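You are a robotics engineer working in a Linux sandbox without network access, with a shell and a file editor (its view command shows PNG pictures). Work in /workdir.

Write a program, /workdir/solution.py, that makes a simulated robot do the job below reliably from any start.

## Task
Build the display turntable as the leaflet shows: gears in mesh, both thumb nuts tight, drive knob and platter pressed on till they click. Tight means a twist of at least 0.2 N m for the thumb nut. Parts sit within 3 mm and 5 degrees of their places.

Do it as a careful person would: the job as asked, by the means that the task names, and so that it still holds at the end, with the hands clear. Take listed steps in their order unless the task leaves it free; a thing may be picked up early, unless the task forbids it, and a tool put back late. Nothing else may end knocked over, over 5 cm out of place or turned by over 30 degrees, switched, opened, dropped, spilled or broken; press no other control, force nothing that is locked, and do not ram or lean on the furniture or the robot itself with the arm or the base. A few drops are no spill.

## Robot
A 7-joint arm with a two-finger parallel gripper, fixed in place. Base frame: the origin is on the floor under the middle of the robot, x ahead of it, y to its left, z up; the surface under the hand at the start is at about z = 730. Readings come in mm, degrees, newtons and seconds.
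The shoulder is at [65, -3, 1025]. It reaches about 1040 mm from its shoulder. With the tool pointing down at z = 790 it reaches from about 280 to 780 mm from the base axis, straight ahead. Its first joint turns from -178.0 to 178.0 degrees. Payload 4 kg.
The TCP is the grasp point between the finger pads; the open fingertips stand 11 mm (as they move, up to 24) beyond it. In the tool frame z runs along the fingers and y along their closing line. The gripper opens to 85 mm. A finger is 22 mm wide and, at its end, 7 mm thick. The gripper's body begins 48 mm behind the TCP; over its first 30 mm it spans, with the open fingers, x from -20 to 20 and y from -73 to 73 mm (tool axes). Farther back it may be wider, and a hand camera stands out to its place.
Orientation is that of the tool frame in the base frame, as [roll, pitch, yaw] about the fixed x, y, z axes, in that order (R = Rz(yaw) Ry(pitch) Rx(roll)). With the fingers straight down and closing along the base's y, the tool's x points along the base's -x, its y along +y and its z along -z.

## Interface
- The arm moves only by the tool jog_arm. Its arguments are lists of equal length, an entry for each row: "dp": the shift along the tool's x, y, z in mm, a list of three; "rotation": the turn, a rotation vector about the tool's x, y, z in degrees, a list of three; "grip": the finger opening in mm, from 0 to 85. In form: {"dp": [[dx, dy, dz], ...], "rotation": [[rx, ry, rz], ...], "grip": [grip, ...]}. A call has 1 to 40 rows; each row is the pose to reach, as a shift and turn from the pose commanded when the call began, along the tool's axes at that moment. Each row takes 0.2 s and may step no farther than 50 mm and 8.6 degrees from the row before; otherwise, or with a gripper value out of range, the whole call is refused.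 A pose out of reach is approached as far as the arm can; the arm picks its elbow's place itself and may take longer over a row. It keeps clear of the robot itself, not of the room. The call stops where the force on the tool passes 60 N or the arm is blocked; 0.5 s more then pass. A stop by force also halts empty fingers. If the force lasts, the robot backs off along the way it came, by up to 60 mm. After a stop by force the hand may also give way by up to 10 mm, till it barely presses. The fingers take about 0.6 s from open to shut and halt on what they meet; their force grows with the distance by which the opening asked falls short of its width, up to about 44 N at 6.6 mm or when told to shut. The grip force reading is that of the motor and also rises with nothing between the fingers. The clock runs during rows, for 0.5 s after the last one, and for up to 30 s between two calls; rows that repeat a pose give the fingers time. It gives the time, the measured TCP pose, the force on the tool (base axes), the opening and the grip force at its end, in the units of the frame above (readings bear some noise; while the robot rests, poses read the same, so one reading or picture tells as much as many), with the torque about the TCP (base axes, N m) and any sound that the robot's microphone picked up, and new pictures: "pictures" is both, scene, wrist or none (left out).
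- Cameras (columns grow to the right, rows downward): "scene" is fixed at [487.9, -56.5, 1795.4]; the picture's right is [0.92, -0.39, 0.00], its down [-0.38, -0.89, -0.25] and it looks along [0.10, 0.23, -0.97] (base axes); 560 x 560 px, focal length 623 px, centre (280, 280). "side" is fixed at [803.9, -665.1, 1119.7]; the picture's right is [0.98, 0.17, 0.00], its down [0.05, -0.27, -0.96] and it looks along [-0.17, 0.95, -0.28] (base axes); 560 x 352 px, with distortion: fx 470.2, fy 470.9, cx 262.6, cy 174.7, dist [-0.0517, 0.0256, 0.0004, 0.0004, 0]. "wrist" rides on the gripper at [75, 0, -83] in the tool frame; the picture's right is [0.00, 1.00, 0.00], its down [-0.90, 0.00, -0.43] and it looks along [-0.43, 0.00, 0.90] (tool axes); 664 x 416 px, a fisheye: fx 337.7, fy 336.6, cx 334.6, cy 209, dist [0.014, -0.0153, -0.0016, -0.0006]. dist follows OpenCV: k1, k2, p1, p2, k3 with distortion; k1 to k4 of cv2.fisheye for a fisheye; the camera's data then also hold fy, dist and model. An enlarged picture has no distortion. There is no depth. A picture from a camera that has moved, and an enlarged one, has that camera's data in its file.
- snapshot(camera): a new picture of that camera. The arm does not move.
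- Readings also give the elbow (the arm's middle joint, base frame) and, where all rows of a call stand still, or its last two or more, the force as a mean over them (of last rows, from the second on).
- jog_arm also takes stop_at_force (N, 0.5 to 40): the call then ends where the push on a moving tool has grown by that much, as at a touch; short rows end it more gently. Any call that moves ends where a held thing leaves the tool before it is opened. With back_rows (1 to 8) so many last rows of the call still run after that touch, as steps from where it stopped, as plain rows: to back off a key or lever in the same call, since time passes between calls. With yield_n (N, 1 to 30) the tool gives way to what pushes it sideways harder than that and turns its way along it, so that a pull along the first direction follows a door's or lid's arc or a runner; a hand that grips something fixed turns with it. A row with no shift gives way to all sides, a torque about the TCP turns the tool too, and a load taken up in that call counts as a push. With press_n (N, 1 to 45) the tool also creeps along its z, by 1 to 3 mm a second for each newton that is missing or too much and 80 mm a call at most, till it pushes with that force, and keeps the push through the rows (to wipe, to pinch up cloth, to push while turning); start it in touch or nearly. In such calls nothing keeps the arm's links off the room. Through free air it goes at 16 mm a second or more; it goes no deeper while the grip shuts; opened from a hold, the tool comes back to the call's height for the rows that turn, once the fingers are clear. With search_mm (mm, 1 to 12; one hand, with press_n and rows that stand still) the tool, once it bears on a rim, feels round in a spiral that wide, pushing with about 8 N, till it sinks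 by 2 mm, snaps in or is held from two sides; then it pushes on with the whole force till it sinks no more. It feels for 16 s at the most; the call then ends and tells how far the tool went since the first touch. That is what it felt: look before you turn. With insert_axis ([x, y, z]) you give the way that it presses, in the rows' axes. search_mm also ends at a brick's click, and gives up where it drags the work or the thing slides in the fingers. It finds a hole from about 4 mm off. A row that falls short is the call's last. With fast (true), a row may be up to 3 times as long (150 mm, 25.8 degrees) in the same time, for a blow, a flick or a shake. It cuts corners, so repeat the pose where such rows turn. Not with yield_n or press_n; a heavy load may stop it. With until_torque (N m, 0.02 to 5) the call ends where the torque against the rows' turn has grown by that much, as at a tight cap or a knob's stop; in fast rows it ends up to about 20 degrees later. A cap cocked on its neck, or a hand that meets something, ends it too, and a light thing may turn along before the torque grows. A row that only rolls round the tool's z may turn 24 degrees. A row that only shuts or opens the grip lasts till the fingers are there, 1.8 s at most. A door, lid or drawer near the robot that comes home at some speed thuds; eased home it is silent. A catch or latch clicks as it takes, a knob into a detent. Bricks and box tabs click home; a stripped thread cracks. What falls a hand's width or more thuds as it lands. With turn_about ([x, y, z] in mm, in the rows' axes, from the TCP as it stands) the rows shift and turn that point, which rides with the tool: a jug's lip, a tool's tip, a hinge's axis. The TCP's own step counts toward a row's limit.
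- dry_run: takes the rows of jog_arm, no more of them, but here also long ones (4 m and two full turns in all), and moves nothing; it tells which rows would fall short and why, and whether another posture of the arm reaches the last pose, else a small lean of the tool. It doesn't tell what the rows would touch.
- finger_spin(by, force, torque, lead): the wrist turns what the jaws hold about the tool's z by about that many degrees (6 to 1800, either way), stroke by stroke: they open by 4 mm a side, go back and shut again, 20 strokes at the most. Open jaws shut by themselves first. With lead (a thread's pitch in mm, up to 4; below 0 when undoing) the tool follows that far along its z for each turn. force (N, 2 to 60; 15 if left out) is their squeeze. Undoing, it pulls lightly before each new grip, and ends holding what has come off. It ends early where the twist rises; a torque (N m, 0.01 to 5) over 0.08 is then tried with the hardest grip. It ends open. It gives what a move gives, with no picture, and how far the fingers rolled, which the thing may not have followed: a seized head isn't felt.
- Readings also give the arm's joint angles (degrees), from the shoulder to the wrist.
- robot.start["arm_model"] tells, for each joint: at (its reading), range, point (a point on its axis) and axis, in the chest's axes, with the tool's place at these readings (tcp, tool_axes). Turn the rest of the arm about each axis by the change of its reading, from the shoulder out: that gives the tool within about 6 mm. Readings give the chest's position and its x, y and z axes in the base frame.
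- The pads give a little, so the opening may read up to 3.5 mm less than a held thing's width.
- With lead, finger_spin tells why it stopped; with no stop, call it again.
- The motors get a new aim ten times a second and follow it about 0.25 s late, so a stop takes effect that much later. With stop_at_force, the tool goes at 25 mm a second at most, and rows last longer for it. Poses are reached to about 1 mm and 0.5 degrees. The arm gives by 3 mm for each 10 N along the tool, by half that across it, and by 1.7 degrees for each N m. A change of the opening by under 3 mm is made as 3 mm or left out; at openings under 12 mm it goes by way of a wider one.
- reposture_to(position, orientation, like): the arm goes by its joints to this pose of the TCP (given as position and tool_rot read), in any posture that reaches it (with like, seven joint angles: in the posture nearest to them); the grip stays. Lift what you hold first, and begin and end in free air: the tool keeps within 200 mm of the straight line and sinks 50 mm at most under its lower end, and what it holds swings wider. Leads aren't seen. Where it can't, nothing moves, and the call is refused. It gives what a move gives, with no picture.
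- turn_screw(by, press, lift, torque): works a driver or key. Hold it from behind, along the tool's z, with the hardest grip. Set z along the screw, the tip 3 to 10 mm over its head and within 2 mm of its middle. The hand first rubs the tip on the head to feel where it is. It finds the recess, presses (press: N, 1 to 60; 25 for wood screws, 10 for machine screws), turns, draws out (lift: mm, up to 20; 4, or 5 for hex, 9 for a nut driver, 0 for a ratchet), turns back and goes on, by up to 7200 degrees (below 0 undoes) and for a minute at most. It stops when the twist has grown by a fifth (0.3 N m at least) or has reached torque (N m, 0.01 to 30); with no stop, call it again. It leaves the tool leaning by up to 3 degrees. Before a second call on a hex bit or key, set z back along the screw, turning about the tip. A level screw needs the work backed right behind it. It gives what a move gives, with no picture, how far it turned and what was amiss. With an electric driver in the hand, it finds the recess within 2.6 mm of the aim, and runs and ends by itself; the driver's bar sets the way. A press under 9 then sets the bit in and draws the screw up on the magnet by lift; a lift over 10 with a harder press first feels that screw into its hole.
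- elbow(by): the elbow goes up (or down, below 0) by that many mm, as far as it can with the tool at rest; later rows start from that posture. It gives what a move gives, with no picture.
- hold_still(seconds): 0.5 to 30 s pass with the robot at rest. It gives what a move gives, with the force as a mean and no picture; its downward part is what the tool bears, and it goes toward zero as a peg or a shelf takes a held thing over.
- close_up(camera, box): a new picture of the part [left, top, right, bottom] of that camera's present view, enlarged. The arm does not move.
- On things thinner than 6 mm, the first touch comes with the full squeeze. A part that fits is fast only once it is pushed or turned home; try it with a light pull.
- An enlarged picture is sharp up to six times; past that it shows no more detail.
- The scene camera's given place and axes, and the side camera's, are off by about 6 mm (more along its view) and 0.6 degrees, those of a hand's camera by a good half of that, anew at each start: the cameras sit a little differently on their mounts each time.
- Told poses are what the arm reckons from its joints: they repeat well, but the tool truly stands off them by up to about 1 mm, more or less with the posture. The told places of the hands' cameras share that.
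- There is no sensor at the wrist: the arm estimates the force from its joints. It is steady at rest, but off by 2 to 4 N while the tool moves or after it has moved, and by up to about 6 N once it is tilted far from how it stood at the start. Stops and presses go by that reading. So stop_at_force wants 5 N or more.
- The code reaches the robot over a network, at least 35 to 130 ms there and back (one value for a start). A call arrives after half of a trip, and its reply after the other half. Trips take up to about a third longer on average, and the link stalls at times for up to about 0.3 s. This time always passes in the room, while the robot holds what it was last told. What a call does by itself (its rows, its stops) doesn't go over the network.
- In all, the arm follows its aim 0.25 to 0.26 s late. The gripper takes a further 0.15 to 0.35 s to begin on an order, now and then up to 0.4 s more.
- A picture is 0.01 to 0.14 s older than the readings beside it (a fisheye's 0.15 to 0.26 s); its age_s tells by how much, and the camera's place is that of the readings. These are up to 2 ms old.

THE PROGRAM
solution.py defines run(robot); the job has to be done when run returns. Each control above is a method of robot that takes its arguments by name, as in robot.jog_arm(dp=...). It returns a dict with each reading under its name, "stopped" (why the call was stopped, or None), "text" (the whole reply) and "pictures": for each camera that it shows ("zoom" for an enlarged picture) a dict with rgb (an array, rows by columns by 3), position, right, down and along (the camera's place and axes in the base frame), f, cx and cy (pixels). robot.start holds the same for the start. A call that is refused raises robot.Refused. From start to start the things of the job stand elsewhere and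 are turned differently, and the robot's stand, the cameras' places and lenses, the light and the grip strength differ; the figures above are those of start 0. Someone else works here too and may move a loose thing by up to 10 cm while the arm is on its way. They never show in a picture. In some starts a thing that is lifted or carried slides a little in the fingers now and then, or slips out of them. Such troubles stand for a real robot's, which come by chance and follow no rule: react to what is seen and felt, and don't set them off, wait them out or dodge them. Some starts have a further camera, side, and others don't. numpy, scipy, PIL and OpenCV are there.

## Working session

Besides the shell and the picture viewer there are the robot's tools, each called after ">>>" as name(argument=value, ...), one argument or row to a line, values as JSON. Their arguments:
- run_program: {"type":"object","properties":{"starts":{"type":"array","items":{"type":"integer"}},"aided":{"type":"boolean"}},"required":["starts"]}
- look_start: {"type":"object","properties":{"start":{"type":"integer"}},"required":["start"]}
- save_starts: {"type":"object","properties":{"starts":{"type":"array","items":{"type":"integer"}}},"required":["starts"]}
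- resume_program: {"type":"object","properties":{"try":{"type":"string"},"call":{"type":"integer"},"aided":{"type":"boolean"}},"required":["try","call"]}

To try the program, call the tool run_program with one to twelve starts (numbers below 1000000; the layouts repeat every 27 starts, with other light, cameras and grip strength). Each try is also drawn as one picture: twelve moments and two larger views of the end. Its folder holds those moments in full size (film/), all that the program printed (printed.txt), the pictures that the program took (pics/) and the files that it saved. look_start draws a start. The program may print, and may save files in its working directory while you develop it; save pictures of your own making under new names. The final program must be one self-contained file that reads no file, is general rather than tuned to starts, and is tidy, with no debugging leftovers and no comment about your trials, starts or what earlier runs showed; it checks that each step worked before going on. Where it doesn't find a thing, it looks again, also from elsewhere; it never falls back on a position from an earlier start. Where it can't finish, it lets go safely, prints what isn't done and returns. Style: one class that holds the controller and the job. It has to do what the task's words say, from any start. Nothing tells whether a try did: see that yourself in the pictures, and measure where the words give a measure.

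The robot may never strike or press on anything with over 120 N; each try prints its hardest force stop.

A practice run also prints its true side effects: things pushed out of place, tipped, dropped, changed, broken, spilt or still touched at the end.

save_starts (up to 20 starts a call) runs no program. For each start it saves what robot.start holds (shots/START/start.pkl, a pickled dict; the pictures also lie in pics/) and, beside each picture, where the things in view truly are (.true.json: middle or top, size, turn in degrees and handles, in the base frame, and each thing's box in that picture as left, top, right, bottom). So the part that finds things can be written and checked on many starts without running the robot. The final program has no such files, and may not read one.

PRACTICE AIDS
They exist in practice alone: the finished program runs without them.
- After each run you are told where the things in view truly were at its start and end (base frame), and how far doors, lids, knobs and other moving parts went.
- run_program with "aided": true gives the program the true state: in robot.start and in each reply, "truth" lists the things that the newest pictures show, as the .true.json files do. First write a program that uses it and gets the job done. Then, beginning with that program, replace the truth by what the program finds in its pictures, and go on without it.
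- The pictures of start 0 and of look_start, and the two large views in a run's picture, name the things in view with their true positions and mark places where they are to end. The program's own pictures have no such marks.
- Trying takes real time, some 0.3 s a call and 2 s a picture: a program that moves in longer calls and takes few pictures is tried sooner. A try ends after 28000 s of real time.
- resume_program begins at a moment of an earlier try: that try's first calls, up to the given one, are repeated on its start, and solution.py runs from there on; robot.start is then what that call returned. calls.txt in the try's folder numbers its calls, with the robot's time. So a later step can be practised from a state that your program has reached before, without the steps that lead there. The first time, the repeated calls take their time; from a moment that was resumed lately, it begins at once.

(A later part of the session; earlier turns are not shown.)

>>> run_program(
  starts=[118,119,120,121,122,123,124,125,126,127,129,130],
)

```text
start 118: the program ran to its end; ended at 952 s after 332 calls; force stops 0; side effects: none; picture: runs/049_start118/film.png
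truly, at the start (base frame, mm): turntable base middle [540.0, 268.0, 760.0], turned 135.0 degrees; red gear middle [434.0, 621.0, 754.0], turned -60.0 degrees; yellow gear middle [391.0, 209.0, 742.0], turned -151.0 degrees; white gear middle [359.0, 390.0, 754.0], turned 73.0 degrees; bridge bar middle [492.0, 205.0, 736.0], turned -44.0 degrees; spacer middle [253.0, 313.0, 741.0], turned 171.0 degrees; spacer middle [375.0, 573.0, 743.0], turned -16.0 degrees; model mount middle [727.0, 17.0, 765.0], turned -40.0 degrees; thumb nut middle [642.0, -31.0, 738.0], turned 97.0 degrees; thumb nut middle [650.0, 89.0, 738.0], turned -81.0 degrees; drive knob middle [613.0, 34.0, 742.0], turned 72.0 degrees; platter middle [762.0, 129.0, 743.0], turned -48.0 degrees; leaflet middle [636.0, 420.0, 865.0], turned -46.0 degrees; yellow lead middle [191.0, 552.0, 732.0]
truly, at the end (base frame, mm): turntable base middle [540.0, 268.0, 760.0], turned 135.0 degrees; red gear middle [580.0, 227.0, 768.0], turned 178.0 degrees; yellow gear middle [555.0, 253.0, 756.0], turned 158.0 degrees; white gear middle [520.0, 289.0, 768.0], turned 66.0 degrees; bridge bar middle [541.0, 268.0, 771.0], turned 135.0 degrees; spacer middle [613.0, 195.0, 755.0], turned 112.0 degrees; spacer middle [468.0, 342.0, 755.0], turned 66.0 degrees; model mount middle [519.0, 288.0, 817.0], turned 3.0 degrees; thumb nut middle [613.0, 195.0, 782.0], turned 121.0 degrees; thumb nut middle [468.0, 341.0, 782.0], turned -70.0 degrees; drive knob middle [580.0, 227.0, 788.0], turned 68.0 degrees; platter middle [520.0, 289.0, 789.0], turned -15.0 degrees; leaflet middle [636.0, 420.0, 865.0], turned -46.0 degrees
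The turntable is built.

start 119: the program ran to its end; ended at 959 s after 358 calls; force stops 0; side effects: none; picture: runs/049_start119/film.png
truly, at the start (base frame, mm): turntable base middle [502.0, 348.0, 760.0], turned -49.0 degrees; red gear middle [327.0, 634.0, 754.0], turned -40.0 degrees; yellow gear middle [187.0, 437.0, 742.0], turned -11.0 degrees; white gear middle [289.0, 461.0, 754.0], turned 158.0 degrees; bridge bar middle [458.0, 224.0, 736.0], turned -40.0 degrees; spacer middle [359.0, 428.0, 743.0], turned -55.0 degrees; spacer middle [257.0, 556.0, 743.0], turned 109.0 degrees; model mount middle [816.0, 317.0, 765.0], turned 51.0 degrees; thumb nut middle [551.0, 96.0, 738.0], turned 79.0 degrees; thumb nut middle [617.0, 187.0, 738.0], turned -99.0 degrees; drive knob middle [881.0, 263.0, 742.0], turned -114.0 degrees; platter middle [737.0, 102.0, 743.0], turned 117.0 degrees; leaflet middle [599.0, 505.0, 865.0], turned -42.0 degrees; yellow lead middle [121.0, 623.0, 732.0]; yellow plug middle [221.0, 695.0, 736.0], turned -45.0 degrees
truly, at the end (base frame, mm): turntable base middle [502.0, 348.0, 760.0], turned -49.0 degrees; red gear middle [465.0, 391.0, 768.0], turned -130.0 degrees; yellow gear middle [488.0, 364.0, 756.0], turned 22.0 degrees; white gear middle [521.0, 326.0, 768.0], turned 135.0 degrees; bridge bar middle [502.0, 347.0, 771.0], turned -49.0 degrees; spacer middle [435.0, 426.0, 755.0], turned -63.0 degrees; spacer middle [570.0, 270.0, 755.0], turned 79.0 degrees; model mount middle [521.0, 326.0, 817.0], turned 30.0 degrees; thumb nut middle [435.0, 426.0, 782.0], turned 84.0 degrees; thumb nut middle [570.0, 270.0, 782.0], turned -98.0 degrees; drive knob middle [465.0, 391.0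, 788.0], turned -123.0 degrees; platter middle [521.0, 326.0, 789.0], turned 149.0 degrees; leaflet middle [599.0, 505.0, 865.0], turned -42.0 degrees
the fingers have not closed on the bridge bar; trying again
The turntable is built.

start 120: the program ran to its end; ended at 891 s after 319 calls; force stops 0; side effects: none; picture: runs/049_start120/film.png
truly, at the start (base frame, mm): turntable base middle [565.0, 283.0, 760.0], turned -35.0 degrees; red gear middle [288.0, 368.0, 754.0], turned -134.0 degrees; yellow gear middle [340.0, 440.0, 742.0], turned 150.0 degrees; white gear middle [461.0, 570.0, 754.0], turned 92.0 degrees; bridge bar middle [468.0, 215.0, 736.0], turned -46.0 degrees; spacer middle [413.0, 195.0, 743.0], turned 129.0 degrees; spacer middle [348.0, 356.0, 743.0], turned 2.0 degrees; model mount middle [690.0, 27.0, 765.0], turned -9.0 degrees; thumb nut middle [667.0, -52.0, 738.0], turned 59.0 degrees; thumb nut middle [470.0, 99.0, 738.0], turned 30.0 degrees; drive knob middle [598.0, 85.0, 742.0], turned 102.0 degrees; platter middle [744.0, 125.0, 743.0], turned -39.0 degrees; leaflet middle [710.0, 407.0, 865.0], turned -45.0 degrees
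truly, at the end (base frame, mm): turntable base middle [565.0, 283.0, 760.0], turned -35.0 degrees; red gear middle [518.0, 316.0, 768.0], turned 159.0 degrees; yellow gear middle [548.0, 296.0, 756.0], turned -146.0 degrees; white gear middle [589.0, 267.0, 768.0], turned 90.0 degrees; bridge bar middle [565.0, 284.0, 771.0], turned -35.0 degrees; spacer middle [481.0, 342.0, 755.0], turned 112.0 degrees; spacer middle [650.0, 224.0, 755.0], turned 1.0 degrees; model mount middle [589.0, 267.0, 817.0], turned 43.0 degrees; thumb nut middle [650.0, 224.0, 782.0], turned 95.0 degrees; thumb nut middle [481.0, 342.0, 782.0], turned 5.0 degrees; drive knob middle [518.0, 316.0, 788.0], turned 102.0 degrees; platter middle [589.0, 267.0, 789.0], turned 4.0 degrees; leaflet middle [710.0, 407.0, 865.0], turned -45.0 degrees
The turntable is built.

start 121: the program ran to its end; ended at 896 s after 332 calls; force stops 0; side effects: none; picture: runs/049_start121/film.png
truly, at the start (base frame, mm): turntable base middle [471.0, 437.0, 760.0], turned -50.0 degrees; red gear middle [346.0, 624.0, 754.0], turned 75.0 degrees; yellow gear middle [343.0, 332.0, 742.0], turned -137.0 degrees; white gear middle [257.0, 543.0, 754.0], turned 151.0 degrees; bridge bar middle [417.0, 352.0, 736.0], turned -40.0 degrees; spacer middle [316.0, 673.0, 743.0], turned 100.0 degrees; spacer middle [395.0, 585.0, 743.0], turned -139.0 degrees; model mount middle [604.0, 129.0, 765.0], turned 160.0 degrees; thumb nut middle [577.0, 295.0, 738.0], turned 83.0 degrees; thumb nut middle [528.0, 245.0, 738.0], turned 106.0 degrees; drive knob middle [631.0, 327.0, 742.0], turned -76.0 degrees; platter middle [713.0, 206.0, 743.0], turned 122.0 degrees
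truly, at the end (base frame, mm): turntable base middle [471.0, 437.0, 760.0], turned -50.0 degrees; red gear middle [434.0, 480.0, 768.0], turned 116.0 degrees; yellow gear middle [457.0, 453.0, 756.0], turned -94.0 degrees; white gear middle [490.0, 414.0, 768.0], turned 121.0 degrees; bridge bar middle [471.0, 436.0, 771.0], turned -50.0 degrees; spacer middle [538.0, 358.0, 755.0], turned 69.0 degrees; spacer middle [405.0, 515.0, 755.0], turned 115.0 degrees; model mount middle [489.0, 414.0, 817.0], turned -174.0 degrees; thumb nut middle [537.0, 358.0, 782.0], turned 104.0 degrees; thumb nut middle [405.0, 516.0, 782.0], turned 93.0 degrees; drive knob middle [434.0, 480.0, 788.0], turned -110.0 degrees; platter middle [490.0, 414.0, 789.0], turned 145.0 degrees; leaflet middle [640.0, 544.0, 865.0], turned -45.0 degrees
The turntable is built.

start 122: the program ran to its end; ended at 1077 s after 400 calls; force stops 0; side effects: none; picture: runs/049_start122/film.png
truly, at the start (base frame, mm): turntable base middle [520.0, 315.0, 760.0], turned -55.0 degrees; red gear middle [304.0, 334.0, 754.0], turned 136.0 degrees; yellow gear middle [349.0, 252.0, 742.0], turned -84.0 degrees; white gear middle [315.0, 426.0, 754.0], turned 58.0 degrees; bridge bar middle [456.0, 237.0, 736.0], turned -45.0 degrees; spacer middle [385.0, 510.0, 743.0], turned 112.0 degrees; spacer middle [207.0, 463.0, 743.0], turned -164.0 degrees; model mount middle [629.0, -3.0, 765.0], turned -91.0 degrees; thumb nut middle [636.0, 151.0, 738.0], turned -37.0 degrees; thumb nut middle [463.0, 154.0, 738.0], turned -58.0 degrees; drive knob middle [844.0, 228.0, 742.0], turned 101.0 degrees; platter middle [767.0, 128.0, 743.0], turned -111.0 degrees; yellow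 lead middle [156.0, 587.0, 732.0]; blue lead middle [81.0, 661.0, 732.0]; yellow plug middle [257.0, 660.0, 736.0], turned -45.0 degrees; yellow plug middle [229.0, 688.0, 736.0], turned -45.0 degrees
truly, at the end (base frame, mm): turntable base middle [520.0, 315.0, 760.0], turned -55.0 degrees; red gear middle [488.0, 362.0, 768.0], turned 49.0 degrees; yellow gear middle [508.0, 333.0, 756.0], turned -168.0 degrees; white gear middle [537.0, 292.0, 768.0], turned 29.0 degrees; bridge bar middle [520.0, 316.0, 771.0], turned -55.0 degrees; spacer middle [580.0, 231.0, 755.0], turned 91.0 degrees; spacer middle [462.0, 400.0, 755.0], turned -169.0 degrees; model mount middle [537.0, 292.0, 817.0], turned -55.0 degrees; thumb nut middle [580.0, 231.0, 782.0], turned -42.0 degrees; thumb nut middle [461.0, 400.0, 782.0], turned -66.0 degrees; drive knob middle [488.0, 362.0, 788.0], turned 28.0 degrees; platter middle [537.0, 292.0, 789.0], turned -86.0 degrees; leaflet middle [654.0, 441.0, 865.0], turned -44.0 degrees
the spacer has slipped out of the fingers; trying again
the spacer has slipped out of the fingers; trying again
The turntable is built.

start 123: the program ran to its end; ended at 966 s after 348 calls; force stops 0; side effects: none; picture: runs/049_start123/film.png
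truly, at the start (base frame, mm): turntable base middle [543.0, 359.0, 760.0], turned -50.0 degrees; red gear middle [207.0, 482.0, 753.0], turned -134.0 degrees; yellow gear middle [337.0, 513.0, 742.0], turned 82.0 degrees; white gear middle [327.0, 361.0, 754.0], turned -82.0 degrees; bridge bar middle [491.0, 272.0, 736.0], turned -45.0 degrees; spacer middle [390.0, 305.0, 743.0], turned 17.0 degrees; spacer middle [381.0, 554.0, 743.0], turned 32.0 degrees; model mount middle [735.0, 174.0, 765.0], turned 30.0 degrees; thumb nut middle [682.0, 101.0, 738.0], turned -74.0 degrees; thumb nut middle [766.0, 100.0, 738.0], turned -154.0 degrees; drive knob middle [587.0, 124.0, 742.0], turned 116.0 degrees; platter middle [884.0, 180.0, 743.0], turned 135.0 degrees
truly, at the end (base frame, mm): turntable base middle [543.0, 359.0, 760.0], turned -50.0 degrees; red gear middle [506.0, 403.0, 768.0], turned -83.0 degrees; yellow gear middle [529.0, 376.0, 756.0], turned -14.0 degrees; white gear middle [562.0, 337.0, 768.0], turned -96.0 degrees; bridge bar middle [542.0, 359.0, 771.0], turned -50.0 degrees; spacer middle [477.0, 438.0, 755.0], turned -28.0 degrees; spacer middle [609.0, 280.0, 755.0], turned 12.0 degrees; model mount middle [562.0, 337.0, 817.0], turned 56.0 degrees; thumb nut middle [477.0, 438.0, 782.0], turned -70.0 degrees; thumb nut middle [609.0, 280.0, 782.0], turned -164.0 degrees; drive knob middle [506.0, 403.0, 788.0], turned 98.0 degrees; platter middle [562.0, 337.0, 789.0], turned 162.0 degrees; leaflet middle [712.0, 467.0, 865.0], turned -44.0 degrees
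the thumb nut has slipped out of the fingers; trying again
The turntable is built.

start 124: the program ran to its end; ended at 1079 s after 388 calls; force stops 0; side effects: none; picture: runs/049_start124/film.png
truly, at the start (base frame, mm): turntable base middle [604.0, 336.0, 760.0], turned -39.0 degrees; red gear middle [272.0, 453.0, 754.0], turned -47.0 degrees; yellow gear middle [329.0, 590.0, 742.0], turned -39.0 degrees; white gear middle [367.0, 468.0, 754.0], turned 156.0 degrees; bridge bar middle [505.0, 258.0, 736.0], turned -58.0 degrees; spacer middle [518.0, 636.0, 743.0], turned 22.0 degrees; spacer middle [311.0, 376.0, 743.0], turned 138.0 degrees; model mount middle [904.0, 279.0, 765.0], turned -177.0 degrees; thumb nut middle [610.0, 97.0, 738.0], turned 100.0 degrees; thumb nut middle [682.0, 181.0, 738.0], turned -52.0 degrees; drive knob middle [634.0, 154.0, 742.0], turned -111.0 degrees; platter middle [816.0, 123.0, 743.0], turned 80.0 degrees
truly, at the end (base frame, mm): turntable base middle [605.0, 336.0, 760.0], turned -39.0 degrees; red gear middle [560.0, 372.0, 768.0], turned 16.0 degrees; yellow gear middle [588.0, 349.0, 756.0], turned -46.0 degrees; white gear middle [627.0, 318.0, 768.0], turned 153.0 degrees; bridge bar middle [604.0, 336.0, 771.0], turned -39.0 degrees; spacer middle [685.0, 271.0, 755.0], turned 39.0 degrees; spacer middle [525.0, 401.0, 755.0], turned 84.0 degrees; model mount middle [627.0, 318.0, 817.0], turned 119.0 degrees; thumb nut middle [525.0, 401.0, 782.0], turned 109.0 degrees; thumb nut middle [685.0, 271.0, 782.0], turned -103.0 degrees; drive knob middle [560.0, 372.0, 788.0], turned -121.0 degrees; platter middle [627.0, 318.0, 789.0], turned 122.0 degrees; leaflet middle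 [713.0, 478.0, 865.0], turned -44.0 degrees
the fingers have not closed on the white gear; trying again
The turntable is built.

start 125: the program ran to its end; ended at 953 s after 343 calls; force stops 0; side effects: none; picture: runs/049_start125/film.png
truly, at the start (base frame, mm): turntable base middle [643.0, 283.0, 760.0], turned -45.0 degrees; red gear middle [457.0, 344.0, 754.0], turned 158.0 degrees; yellow gear middle [433.0, 567.0, 741.0], turned -96.0 degrees; white gear middle [346.0, 377.0, 754.0], turned 156.0 degrees; bridge bar middle [562.0, 196.0, 736.0], turned -47.0 degrees; spacer middle [473.0, 404.0, 743.0], turned 177.0 degrees; spacer middle [515.0, 434.0, 743.0], turned 89.0 degrees; model mount middle [708.0, 98.0, 765.0], turned 23.0 degrees; thumb nut middle [546.0, 139.0, 738.0], turned 113.0 degrees; thumb nut middle [729.0, -15.0, 738.0], turned 92.0 degrees; drive knob middle [799.0, -49.0, 742.0], turned -48.0 degrees; platter middle [831.0, 65.0, 743.0], turned -150.0 degrees; yellow lead middle [262.0, 552.0, 732.0]; blue lead middle [187.0, 626.0, 732.0]; yellow plug middle [363.0, 625.0, 736.0], turned -45.0 degrees; yellow plug middle [335.0, 653.0, 736.0], turned -45.0 degrees
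truly, at the end (base frame, mm): turntable base middle [643.0, 283.0, 760.0], turned -45.0 degrees; red gear middle [603.0, 323.0, 768.0], turned -129.0 degrees; yellow gear middle [628.0, 298.0, 756.0], turned -106.0 degrees; white gear middle [664.0, 263.0, 768.0], turned 152.0 degrees; bridge bar middle [643.0, 283.0, 771.0], turned -45.0 degrees; spacer middle [571.0, 356.0, 755.0], turned 132.0 degrees; spacer middle [716.0, 210.0, 755.0], turned 92.0 degrees; model mount middle [664.0, 263.0, 817.0], turned 60.0 degrees; thumb nut middle [570.0, 356.0, 782.0], turned 116.0 degrees; thumb nut middle [716.0, 210.0, 782.0], turned 112.0 degrees; drive knob middle [603.0, 323.0, 788.0], turned -43.0 degrees; platter middle [664.0, 262.0, 789.0], turned -109.0 degrees; leaflet middle [762.0, 421.0, 865.0], turned -47.0 degrees
The turntable is built.

start 126: the program ran to its end; ended at 1102 s after 405 calls; force stops 0; side effects: none; picture: runs/049_start126/film.png
truly, at the start (base frame, mm): turntable base middle [587.0, 412.0, 760.0], turned -45.0 degrees; red gear middle [393.0, 432.0, 754.0], turned 133.0 degrees; yellow gear middle [415.0, 504.0, 742.0], turned 38.0 degrees; white gear middle [401.0, 624.0, 754.0], turned 3.0 degrees; bridge bar middle [537.0, 300.0, 736.0], turned 116.0 degrees; spacer middle [552.0, 703.0, 743.0], turned -110.0 degrees; spacer middle [389.0, 362.0, 743.0], turned 64.0 degrees; model mount middle [1004.0, 295.0, 765.0], turned -100.0 degrees; thumb nut middle [606.0, 136.0, 738.0], turned -101.0 degrees; thumb nut middle [674.0, 105.0, 738.0], turned -52.0 degrees; drive knob middle [723.0, 57.0, 742.0], turned -76.0 degrees; platter middle [757.0, 189.0, 743.0], turned -28.0 degrees; yellow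 lead middle [227.0, 658.0, 732.0]; blue lead middle [152.0, 732.0, 732.0]; yellow plug middle [328.0, 731.0, 736.0], turned -45.0 degrees; yellow plug middle [299.0, 759.0, 736.0], turned -45.0 degrees
truly, at the end (base frame, mm): turntable base middle [587.0, 412.0, 760.0], turned -45.0 degrees; red gear middle [547.0, 453.0, 768.0], turned 47.0 degrees; yellow gear middle [572.0, 428.0, 756.0], turned 31.0 degrees; white gear middle [607.0, 392.0, 768.0], turned -15.0 degrees; bridge bar middle [586.0, 413.0, 771.0], turned -46.0 degrees; spacer middle [659.0, 339.0, 755.0], turned -97.0 degrees; spacer middle [515.0, 486.0, 755.0], turned 22.0 degrees; model mount middle [607.0, 391.0, 817.0], turned -143.0 degrees; thumb nut middle [515.0, 486.0, 782.0], turned -94.0 degrees; thumb nut middle [659.0, 339.0, 782.0], turned -50.0 degrees; drive knob middle [547.0, 453.0, 788.0], turned -80.0 degrees; platter middle [607.0, 392.0, 789.0], turned 3.0 degrees; leaflet middle [776.0, 484.0, 865.0], turned -46.0 degrees
the fingers have not closed on the spacer; trying again
the spacer has slipped out of the fingers; trying again
The turntable is built.

start 127: the program ran to its end; ended at 1442 s after 481 calls; force stops 0; side effects: none; picture: runs/049_start127/film.png
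truly, at the start (base frame, mm): turntable base middle [557.0, 427.0, 760.0], turned -35.0 degrees; red gear middle [254.0, 545.0, 754.0], turned 170.0 degrees; yellow gear middle [434.0, 612.0, 742.0], turned -130.0 degrees; white gear middle [345.0, 592.0, 754.0], turned 39.0 degrees; bridge bar middle [478.0, 336.0, 736.0], turned -49.0 degrees; spacer middle [471.0, 252.0, 743.0], turned -153.0 degrees; spacer middle [404.0, 536.0, 743.0], turned 82.0 degrees; model mount middle [889.0, 331.0, 765.0], turned 3.0 degrees; thumb nut middle [604.0, 168.0, 738.0], turned -98.0 degrees; thumb nut middle [830.0, 315.0, 738.0], turned 40.0 degrees; drive knob middle [668.0, 143.0, 742.0], turned 11.0 degrees; platter middle [723.0, 242.0, 743.0], turned -31.0 degrees
truly, at the end (base frame, mm): turntable base middle [556.0, 427.0, 760.0], turned -35.0 degrees; red gear middle [510.0, 460.0, 768.0], turned 44.0 degrees; yellow gear middle [539.0, 440.0, 756.0], turned 143.0 degrees; white gear middle [580.0, 411.0, 768.0], turned 35.0 degrees; bridge bar middle [557.0, 427.0, 771.0], turned -35.0 degrees; spacer middle [471.0, 486.0, 755.0], turned -174.0 degrees; spacer middle [641.0, 369.0, 755.0], turned 80.0 degrees; model mount middle [580.0, 411.0, 817.0], turned 23.0 degrees; thumb nut middle [472.0, 486.0, 782.0], turned -84.0 degrees; thumb nut middle [641.0, 369.0, 782.0], turned -23.0 degrees; drive knob middle [510.0, 460.0, 788.0], turned 8.0 degrees; platter middle [580.0, 411.0, 789.0], turned 5.0 degrees; leaflet middle [709.0, 540.0, 865.0], turned -45.0 degrees
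the red gear has slipped out of the fingers; trying again
the model mount has slipped out of the fingers; trying again
The turntable is built.

start 129: the program ran to its end; ended at 1108 s after 414 calls; force stops 0; side effects: none; picture: runs/049_start129/film.png
truly, at the start (base frame, mm): turntable base middle [573.0, 411.0, 760.0], turned -40.0 degrees; red gear middle [399.0, 633.0, 754.0], turned -45.0 degrees; yellow gear middle [250.0, 518.0, 742.0], turned 52.0 degrees; white gear middle [352.0, 541.0, 754.0], turned -9.0 degrees; bridge bar middle [519.0, 302.0, 736.0], turned -47.0 degrees; spacer middle [465.0, 646.0, 743.0], turned -92.0 degrees; spacer middle [346.0, 440.0, 743.0], turned -144.0 degrees; model mount middle [853.0, 324.0, 765.0], turned -166.0 degrees; thumb nut middle [448.0, 303.0, 738.0], turned -115.0 degrees; thumb nut middle [630.0, 184.0, 738.0], turned 135.0 degrees; drive knob middle [602.0, 131.0, 742.0], turned 144.0 degrees; platter middle [756.0, 145.0, 743.0], turned -157.0 degrees; yellow lead middle [191.0, 694.0, 732.0]
truly, at the end (base frame, mm): turntable base middle [573.0, 411.0, 760.0], turned -40.0 degrees; red gear middle [530.0, 448.0, 768.0], turned -146.0 degrees; yellow gear middle [557.0, 424.0, 756.0], turned 29.0 degrees; white gear middle [596.0, 392.0, 768.0], turned -19.0 degrees; bridge bar middle [573.0, 410.0, 771.0], turned -40.0 degrees; spacer middle [653.0, 344.0, 755.0], turned -66.0 degrees; spacer middle [495.0, 477.0, 755.0], turned 162.0 degrees; model mount middle [596.0, 392.0, 817.0], turned 149.0 degrees; thumb nut middle [495.0, 477.0, 782.0], turned -132.0 degrees; thumb nut middle [652.0, 345.0, 782.0], turned 138.0 degrees; drive knob middle [530.0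, 448.0, 788.0], turned 135.0 degrees; platter middle [596.0, 392.0, 789.0], turned -117.0 degrees; leaflet middle [694.0, 535.0, 865.0], turned -44.0 degrees
the spacer has slipped out of the fingers; trying again
the thumb nut has slipped out of the fingers; trying again
The turntable is built.

start 130: the program ran to its end; ended at 1012 s after 375 calls; force stops 0; side effects: none; picture: runs/049_start130/film.png
truly, at the start (base frame, mm): turntable base middle [589.0, -196.0, 760.0], turned -136.0 degrees; red gear middle [683.0, -45.0, 754.0], turned -86.0 degrees; yellow gear middle [591.0, 44.0, 742.0], turned -170.0 degrees; white gear middle [696.0, 81.0, 754.0], turned 162.0 degrees; bridge bar middle [478.0, -115.0, 736.0], turned -123.0 degrees; spacer middle [790.0, -36.0, 743.0], turned -8.0 degrees; spacer middle [746.0, -13.0, 743.0], turned 81.0 degrees; model mount middle [459.0, -538.0, 764.0], turned 119.0 degrees; thumb nut middle [345.0, -320.0, 738.0], turned -12.0 degrees; thumb nut middle [504.0, -477.0, 738.0], turned 162.0 degrees; drive knob middle [293.0, -275.0, 742.0], turned -143.0 degrees; platter middle [442.0, -357.0, 743.0], turned -135.0 degrees; leaflet middle [718.0, -326.0, 865.0], turned -137.0 degrees
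truly, at the end (base frame, mm): turntable base middle [589.0, -196.0, 760.0], turned -136.0 degrees; red gear middle [630.0, -156.0, 768.0], turned 149.0 degrees; yellow gear middle [605.0, -181.0, 756.0], turned 134.0 degrees; white gear middle [568.0, -216.0, 768.0], turned 111.0 degrees; bridge bar middle [589.0, -196.0, 771.0], turned -136.0 degrees; spacer middle [515.0, -268.0, 755.0], turned -53.0 degrees; spacer middle [664.0, -124.0, 755.0], turned -11.0 degrees; model mount middle [568.0, -216.0, 817.0], turned 125.0 degrees; thumb nut middle [663.0, -124.0, 782.0], turned 159.0 degrees; thumb nut middle [515.0, -267.0, 782.0], turned 18.0 degrees; drive knob middle [630.0, -156.0, 788.0], turned 176.0 degrees; platter middle [568.0, -216.0, 789.0], turned -141.0 degrees; leaflet middle [718.0, -326.0, 865.0], turned -137.0 degrees
the thumb nut has slipped out of the fingers; trying again
The turntable is built.
```

```bash
cd /workdir && md5sum solution.py && wc -l solution.py && ls runs | tail -14 && ls runs/049_start127 && cat runs/049_start127/printed.txt | tail -40
```

```text
94e3945ea8ae2da87c3905e81b3f90bf  solution.py
1713 solution.py
048_start116
048_start117
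049_start118
049_start119
049_start120
049_start121
049_start122
049_start123
049_start124
049_start125
049_start126
049_start127
049_start129
049_start130
calls.txt
film
film.png
pics
printed.txt
solution.py
the red gear has slipped out of the fingers; trying again
the model mount has slipped out of the fingers; trying again
The turntable is built.
```

View /workdir/runs/049_start127/film.png

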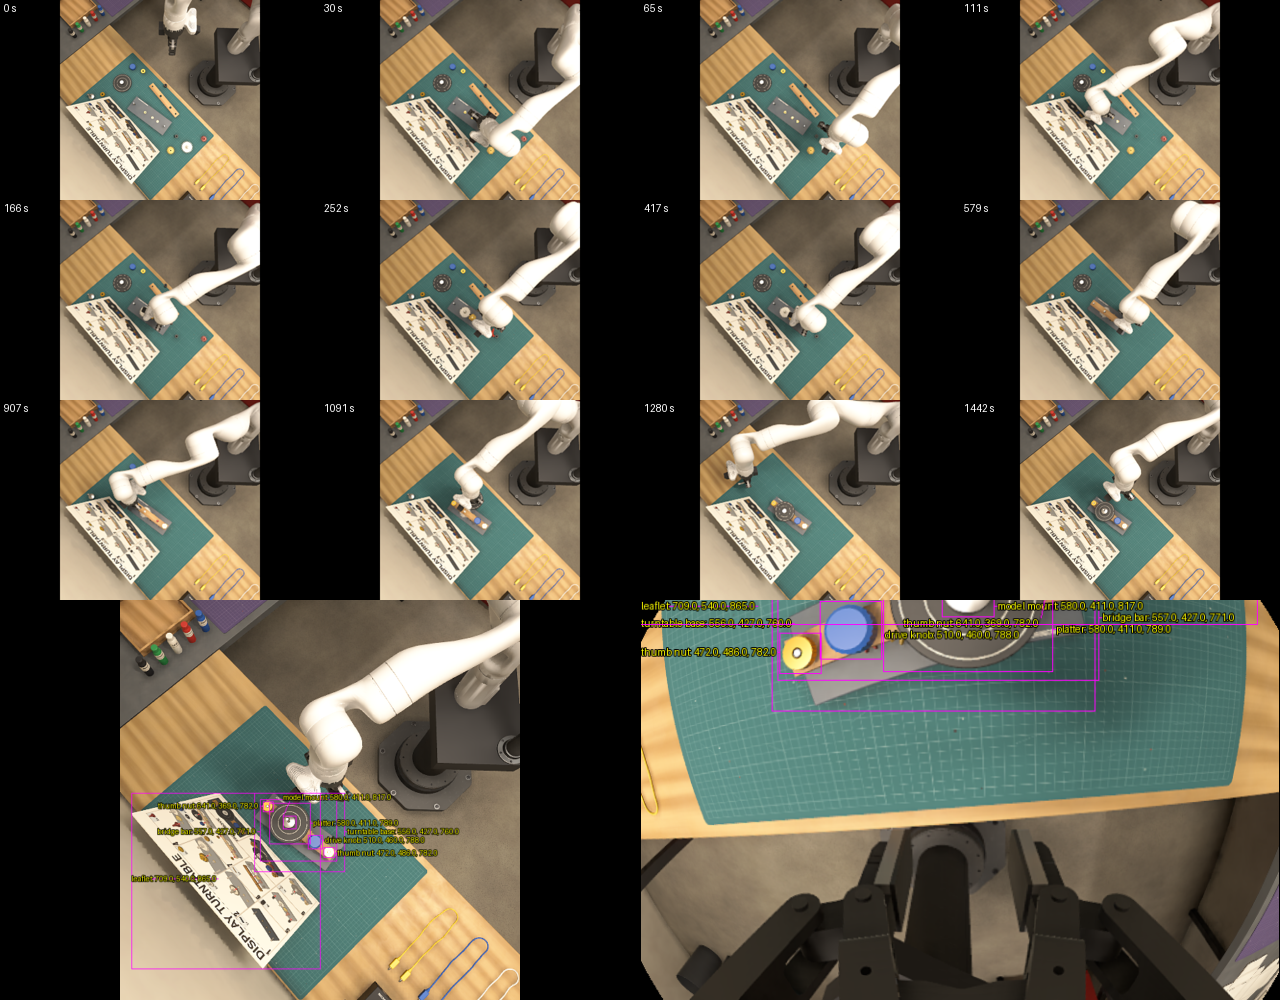

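```bash
cd /workdir && for d in runs/049_*; do echo "== $d"; cat $d/printed.txt; cmp $d/solution.py solution.py; done
```

```text
== runs/049_start118
The turntable is built.
== runs/049_start119
the fingers have not closed on the bridge bar; trying again
The turntable is built.
== runs/049_start120
The turntable is built.
== runs/049_start121
The turntable is built.
== runs/049_start122
the spacer has slipped out of the fingers; trying again
the spacer has slipped out of the fingers; trying again
The turntable is built.
== runs/049_start123
the thumb nut has slipped out of the fingers; trying again
The turntable is built.
== runs/049_start124
the fingers have not closed on the white gear; trying again
The turntable is built.
== runs/049_start125
The turntable is built.
== runs/049_start126
the fingers have not closed on the spacer; trying again
the spacer has slipped out of the fingers; trying again
The turntable is built.
== runs/049_start127
the red gear has slipped out of the fingers; trying again
the model mount has slipped out of the fingers; trying again
The turntable is built.
== runs/049_start129
the spacer has slipped out of the fingers; trying again
the thumb nut has slipped out of the fingers; trying again
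The turntable is built.
== runs/049_start130
the thumb nut has slipped out of the fingers; trying again
The turntable is built.
```

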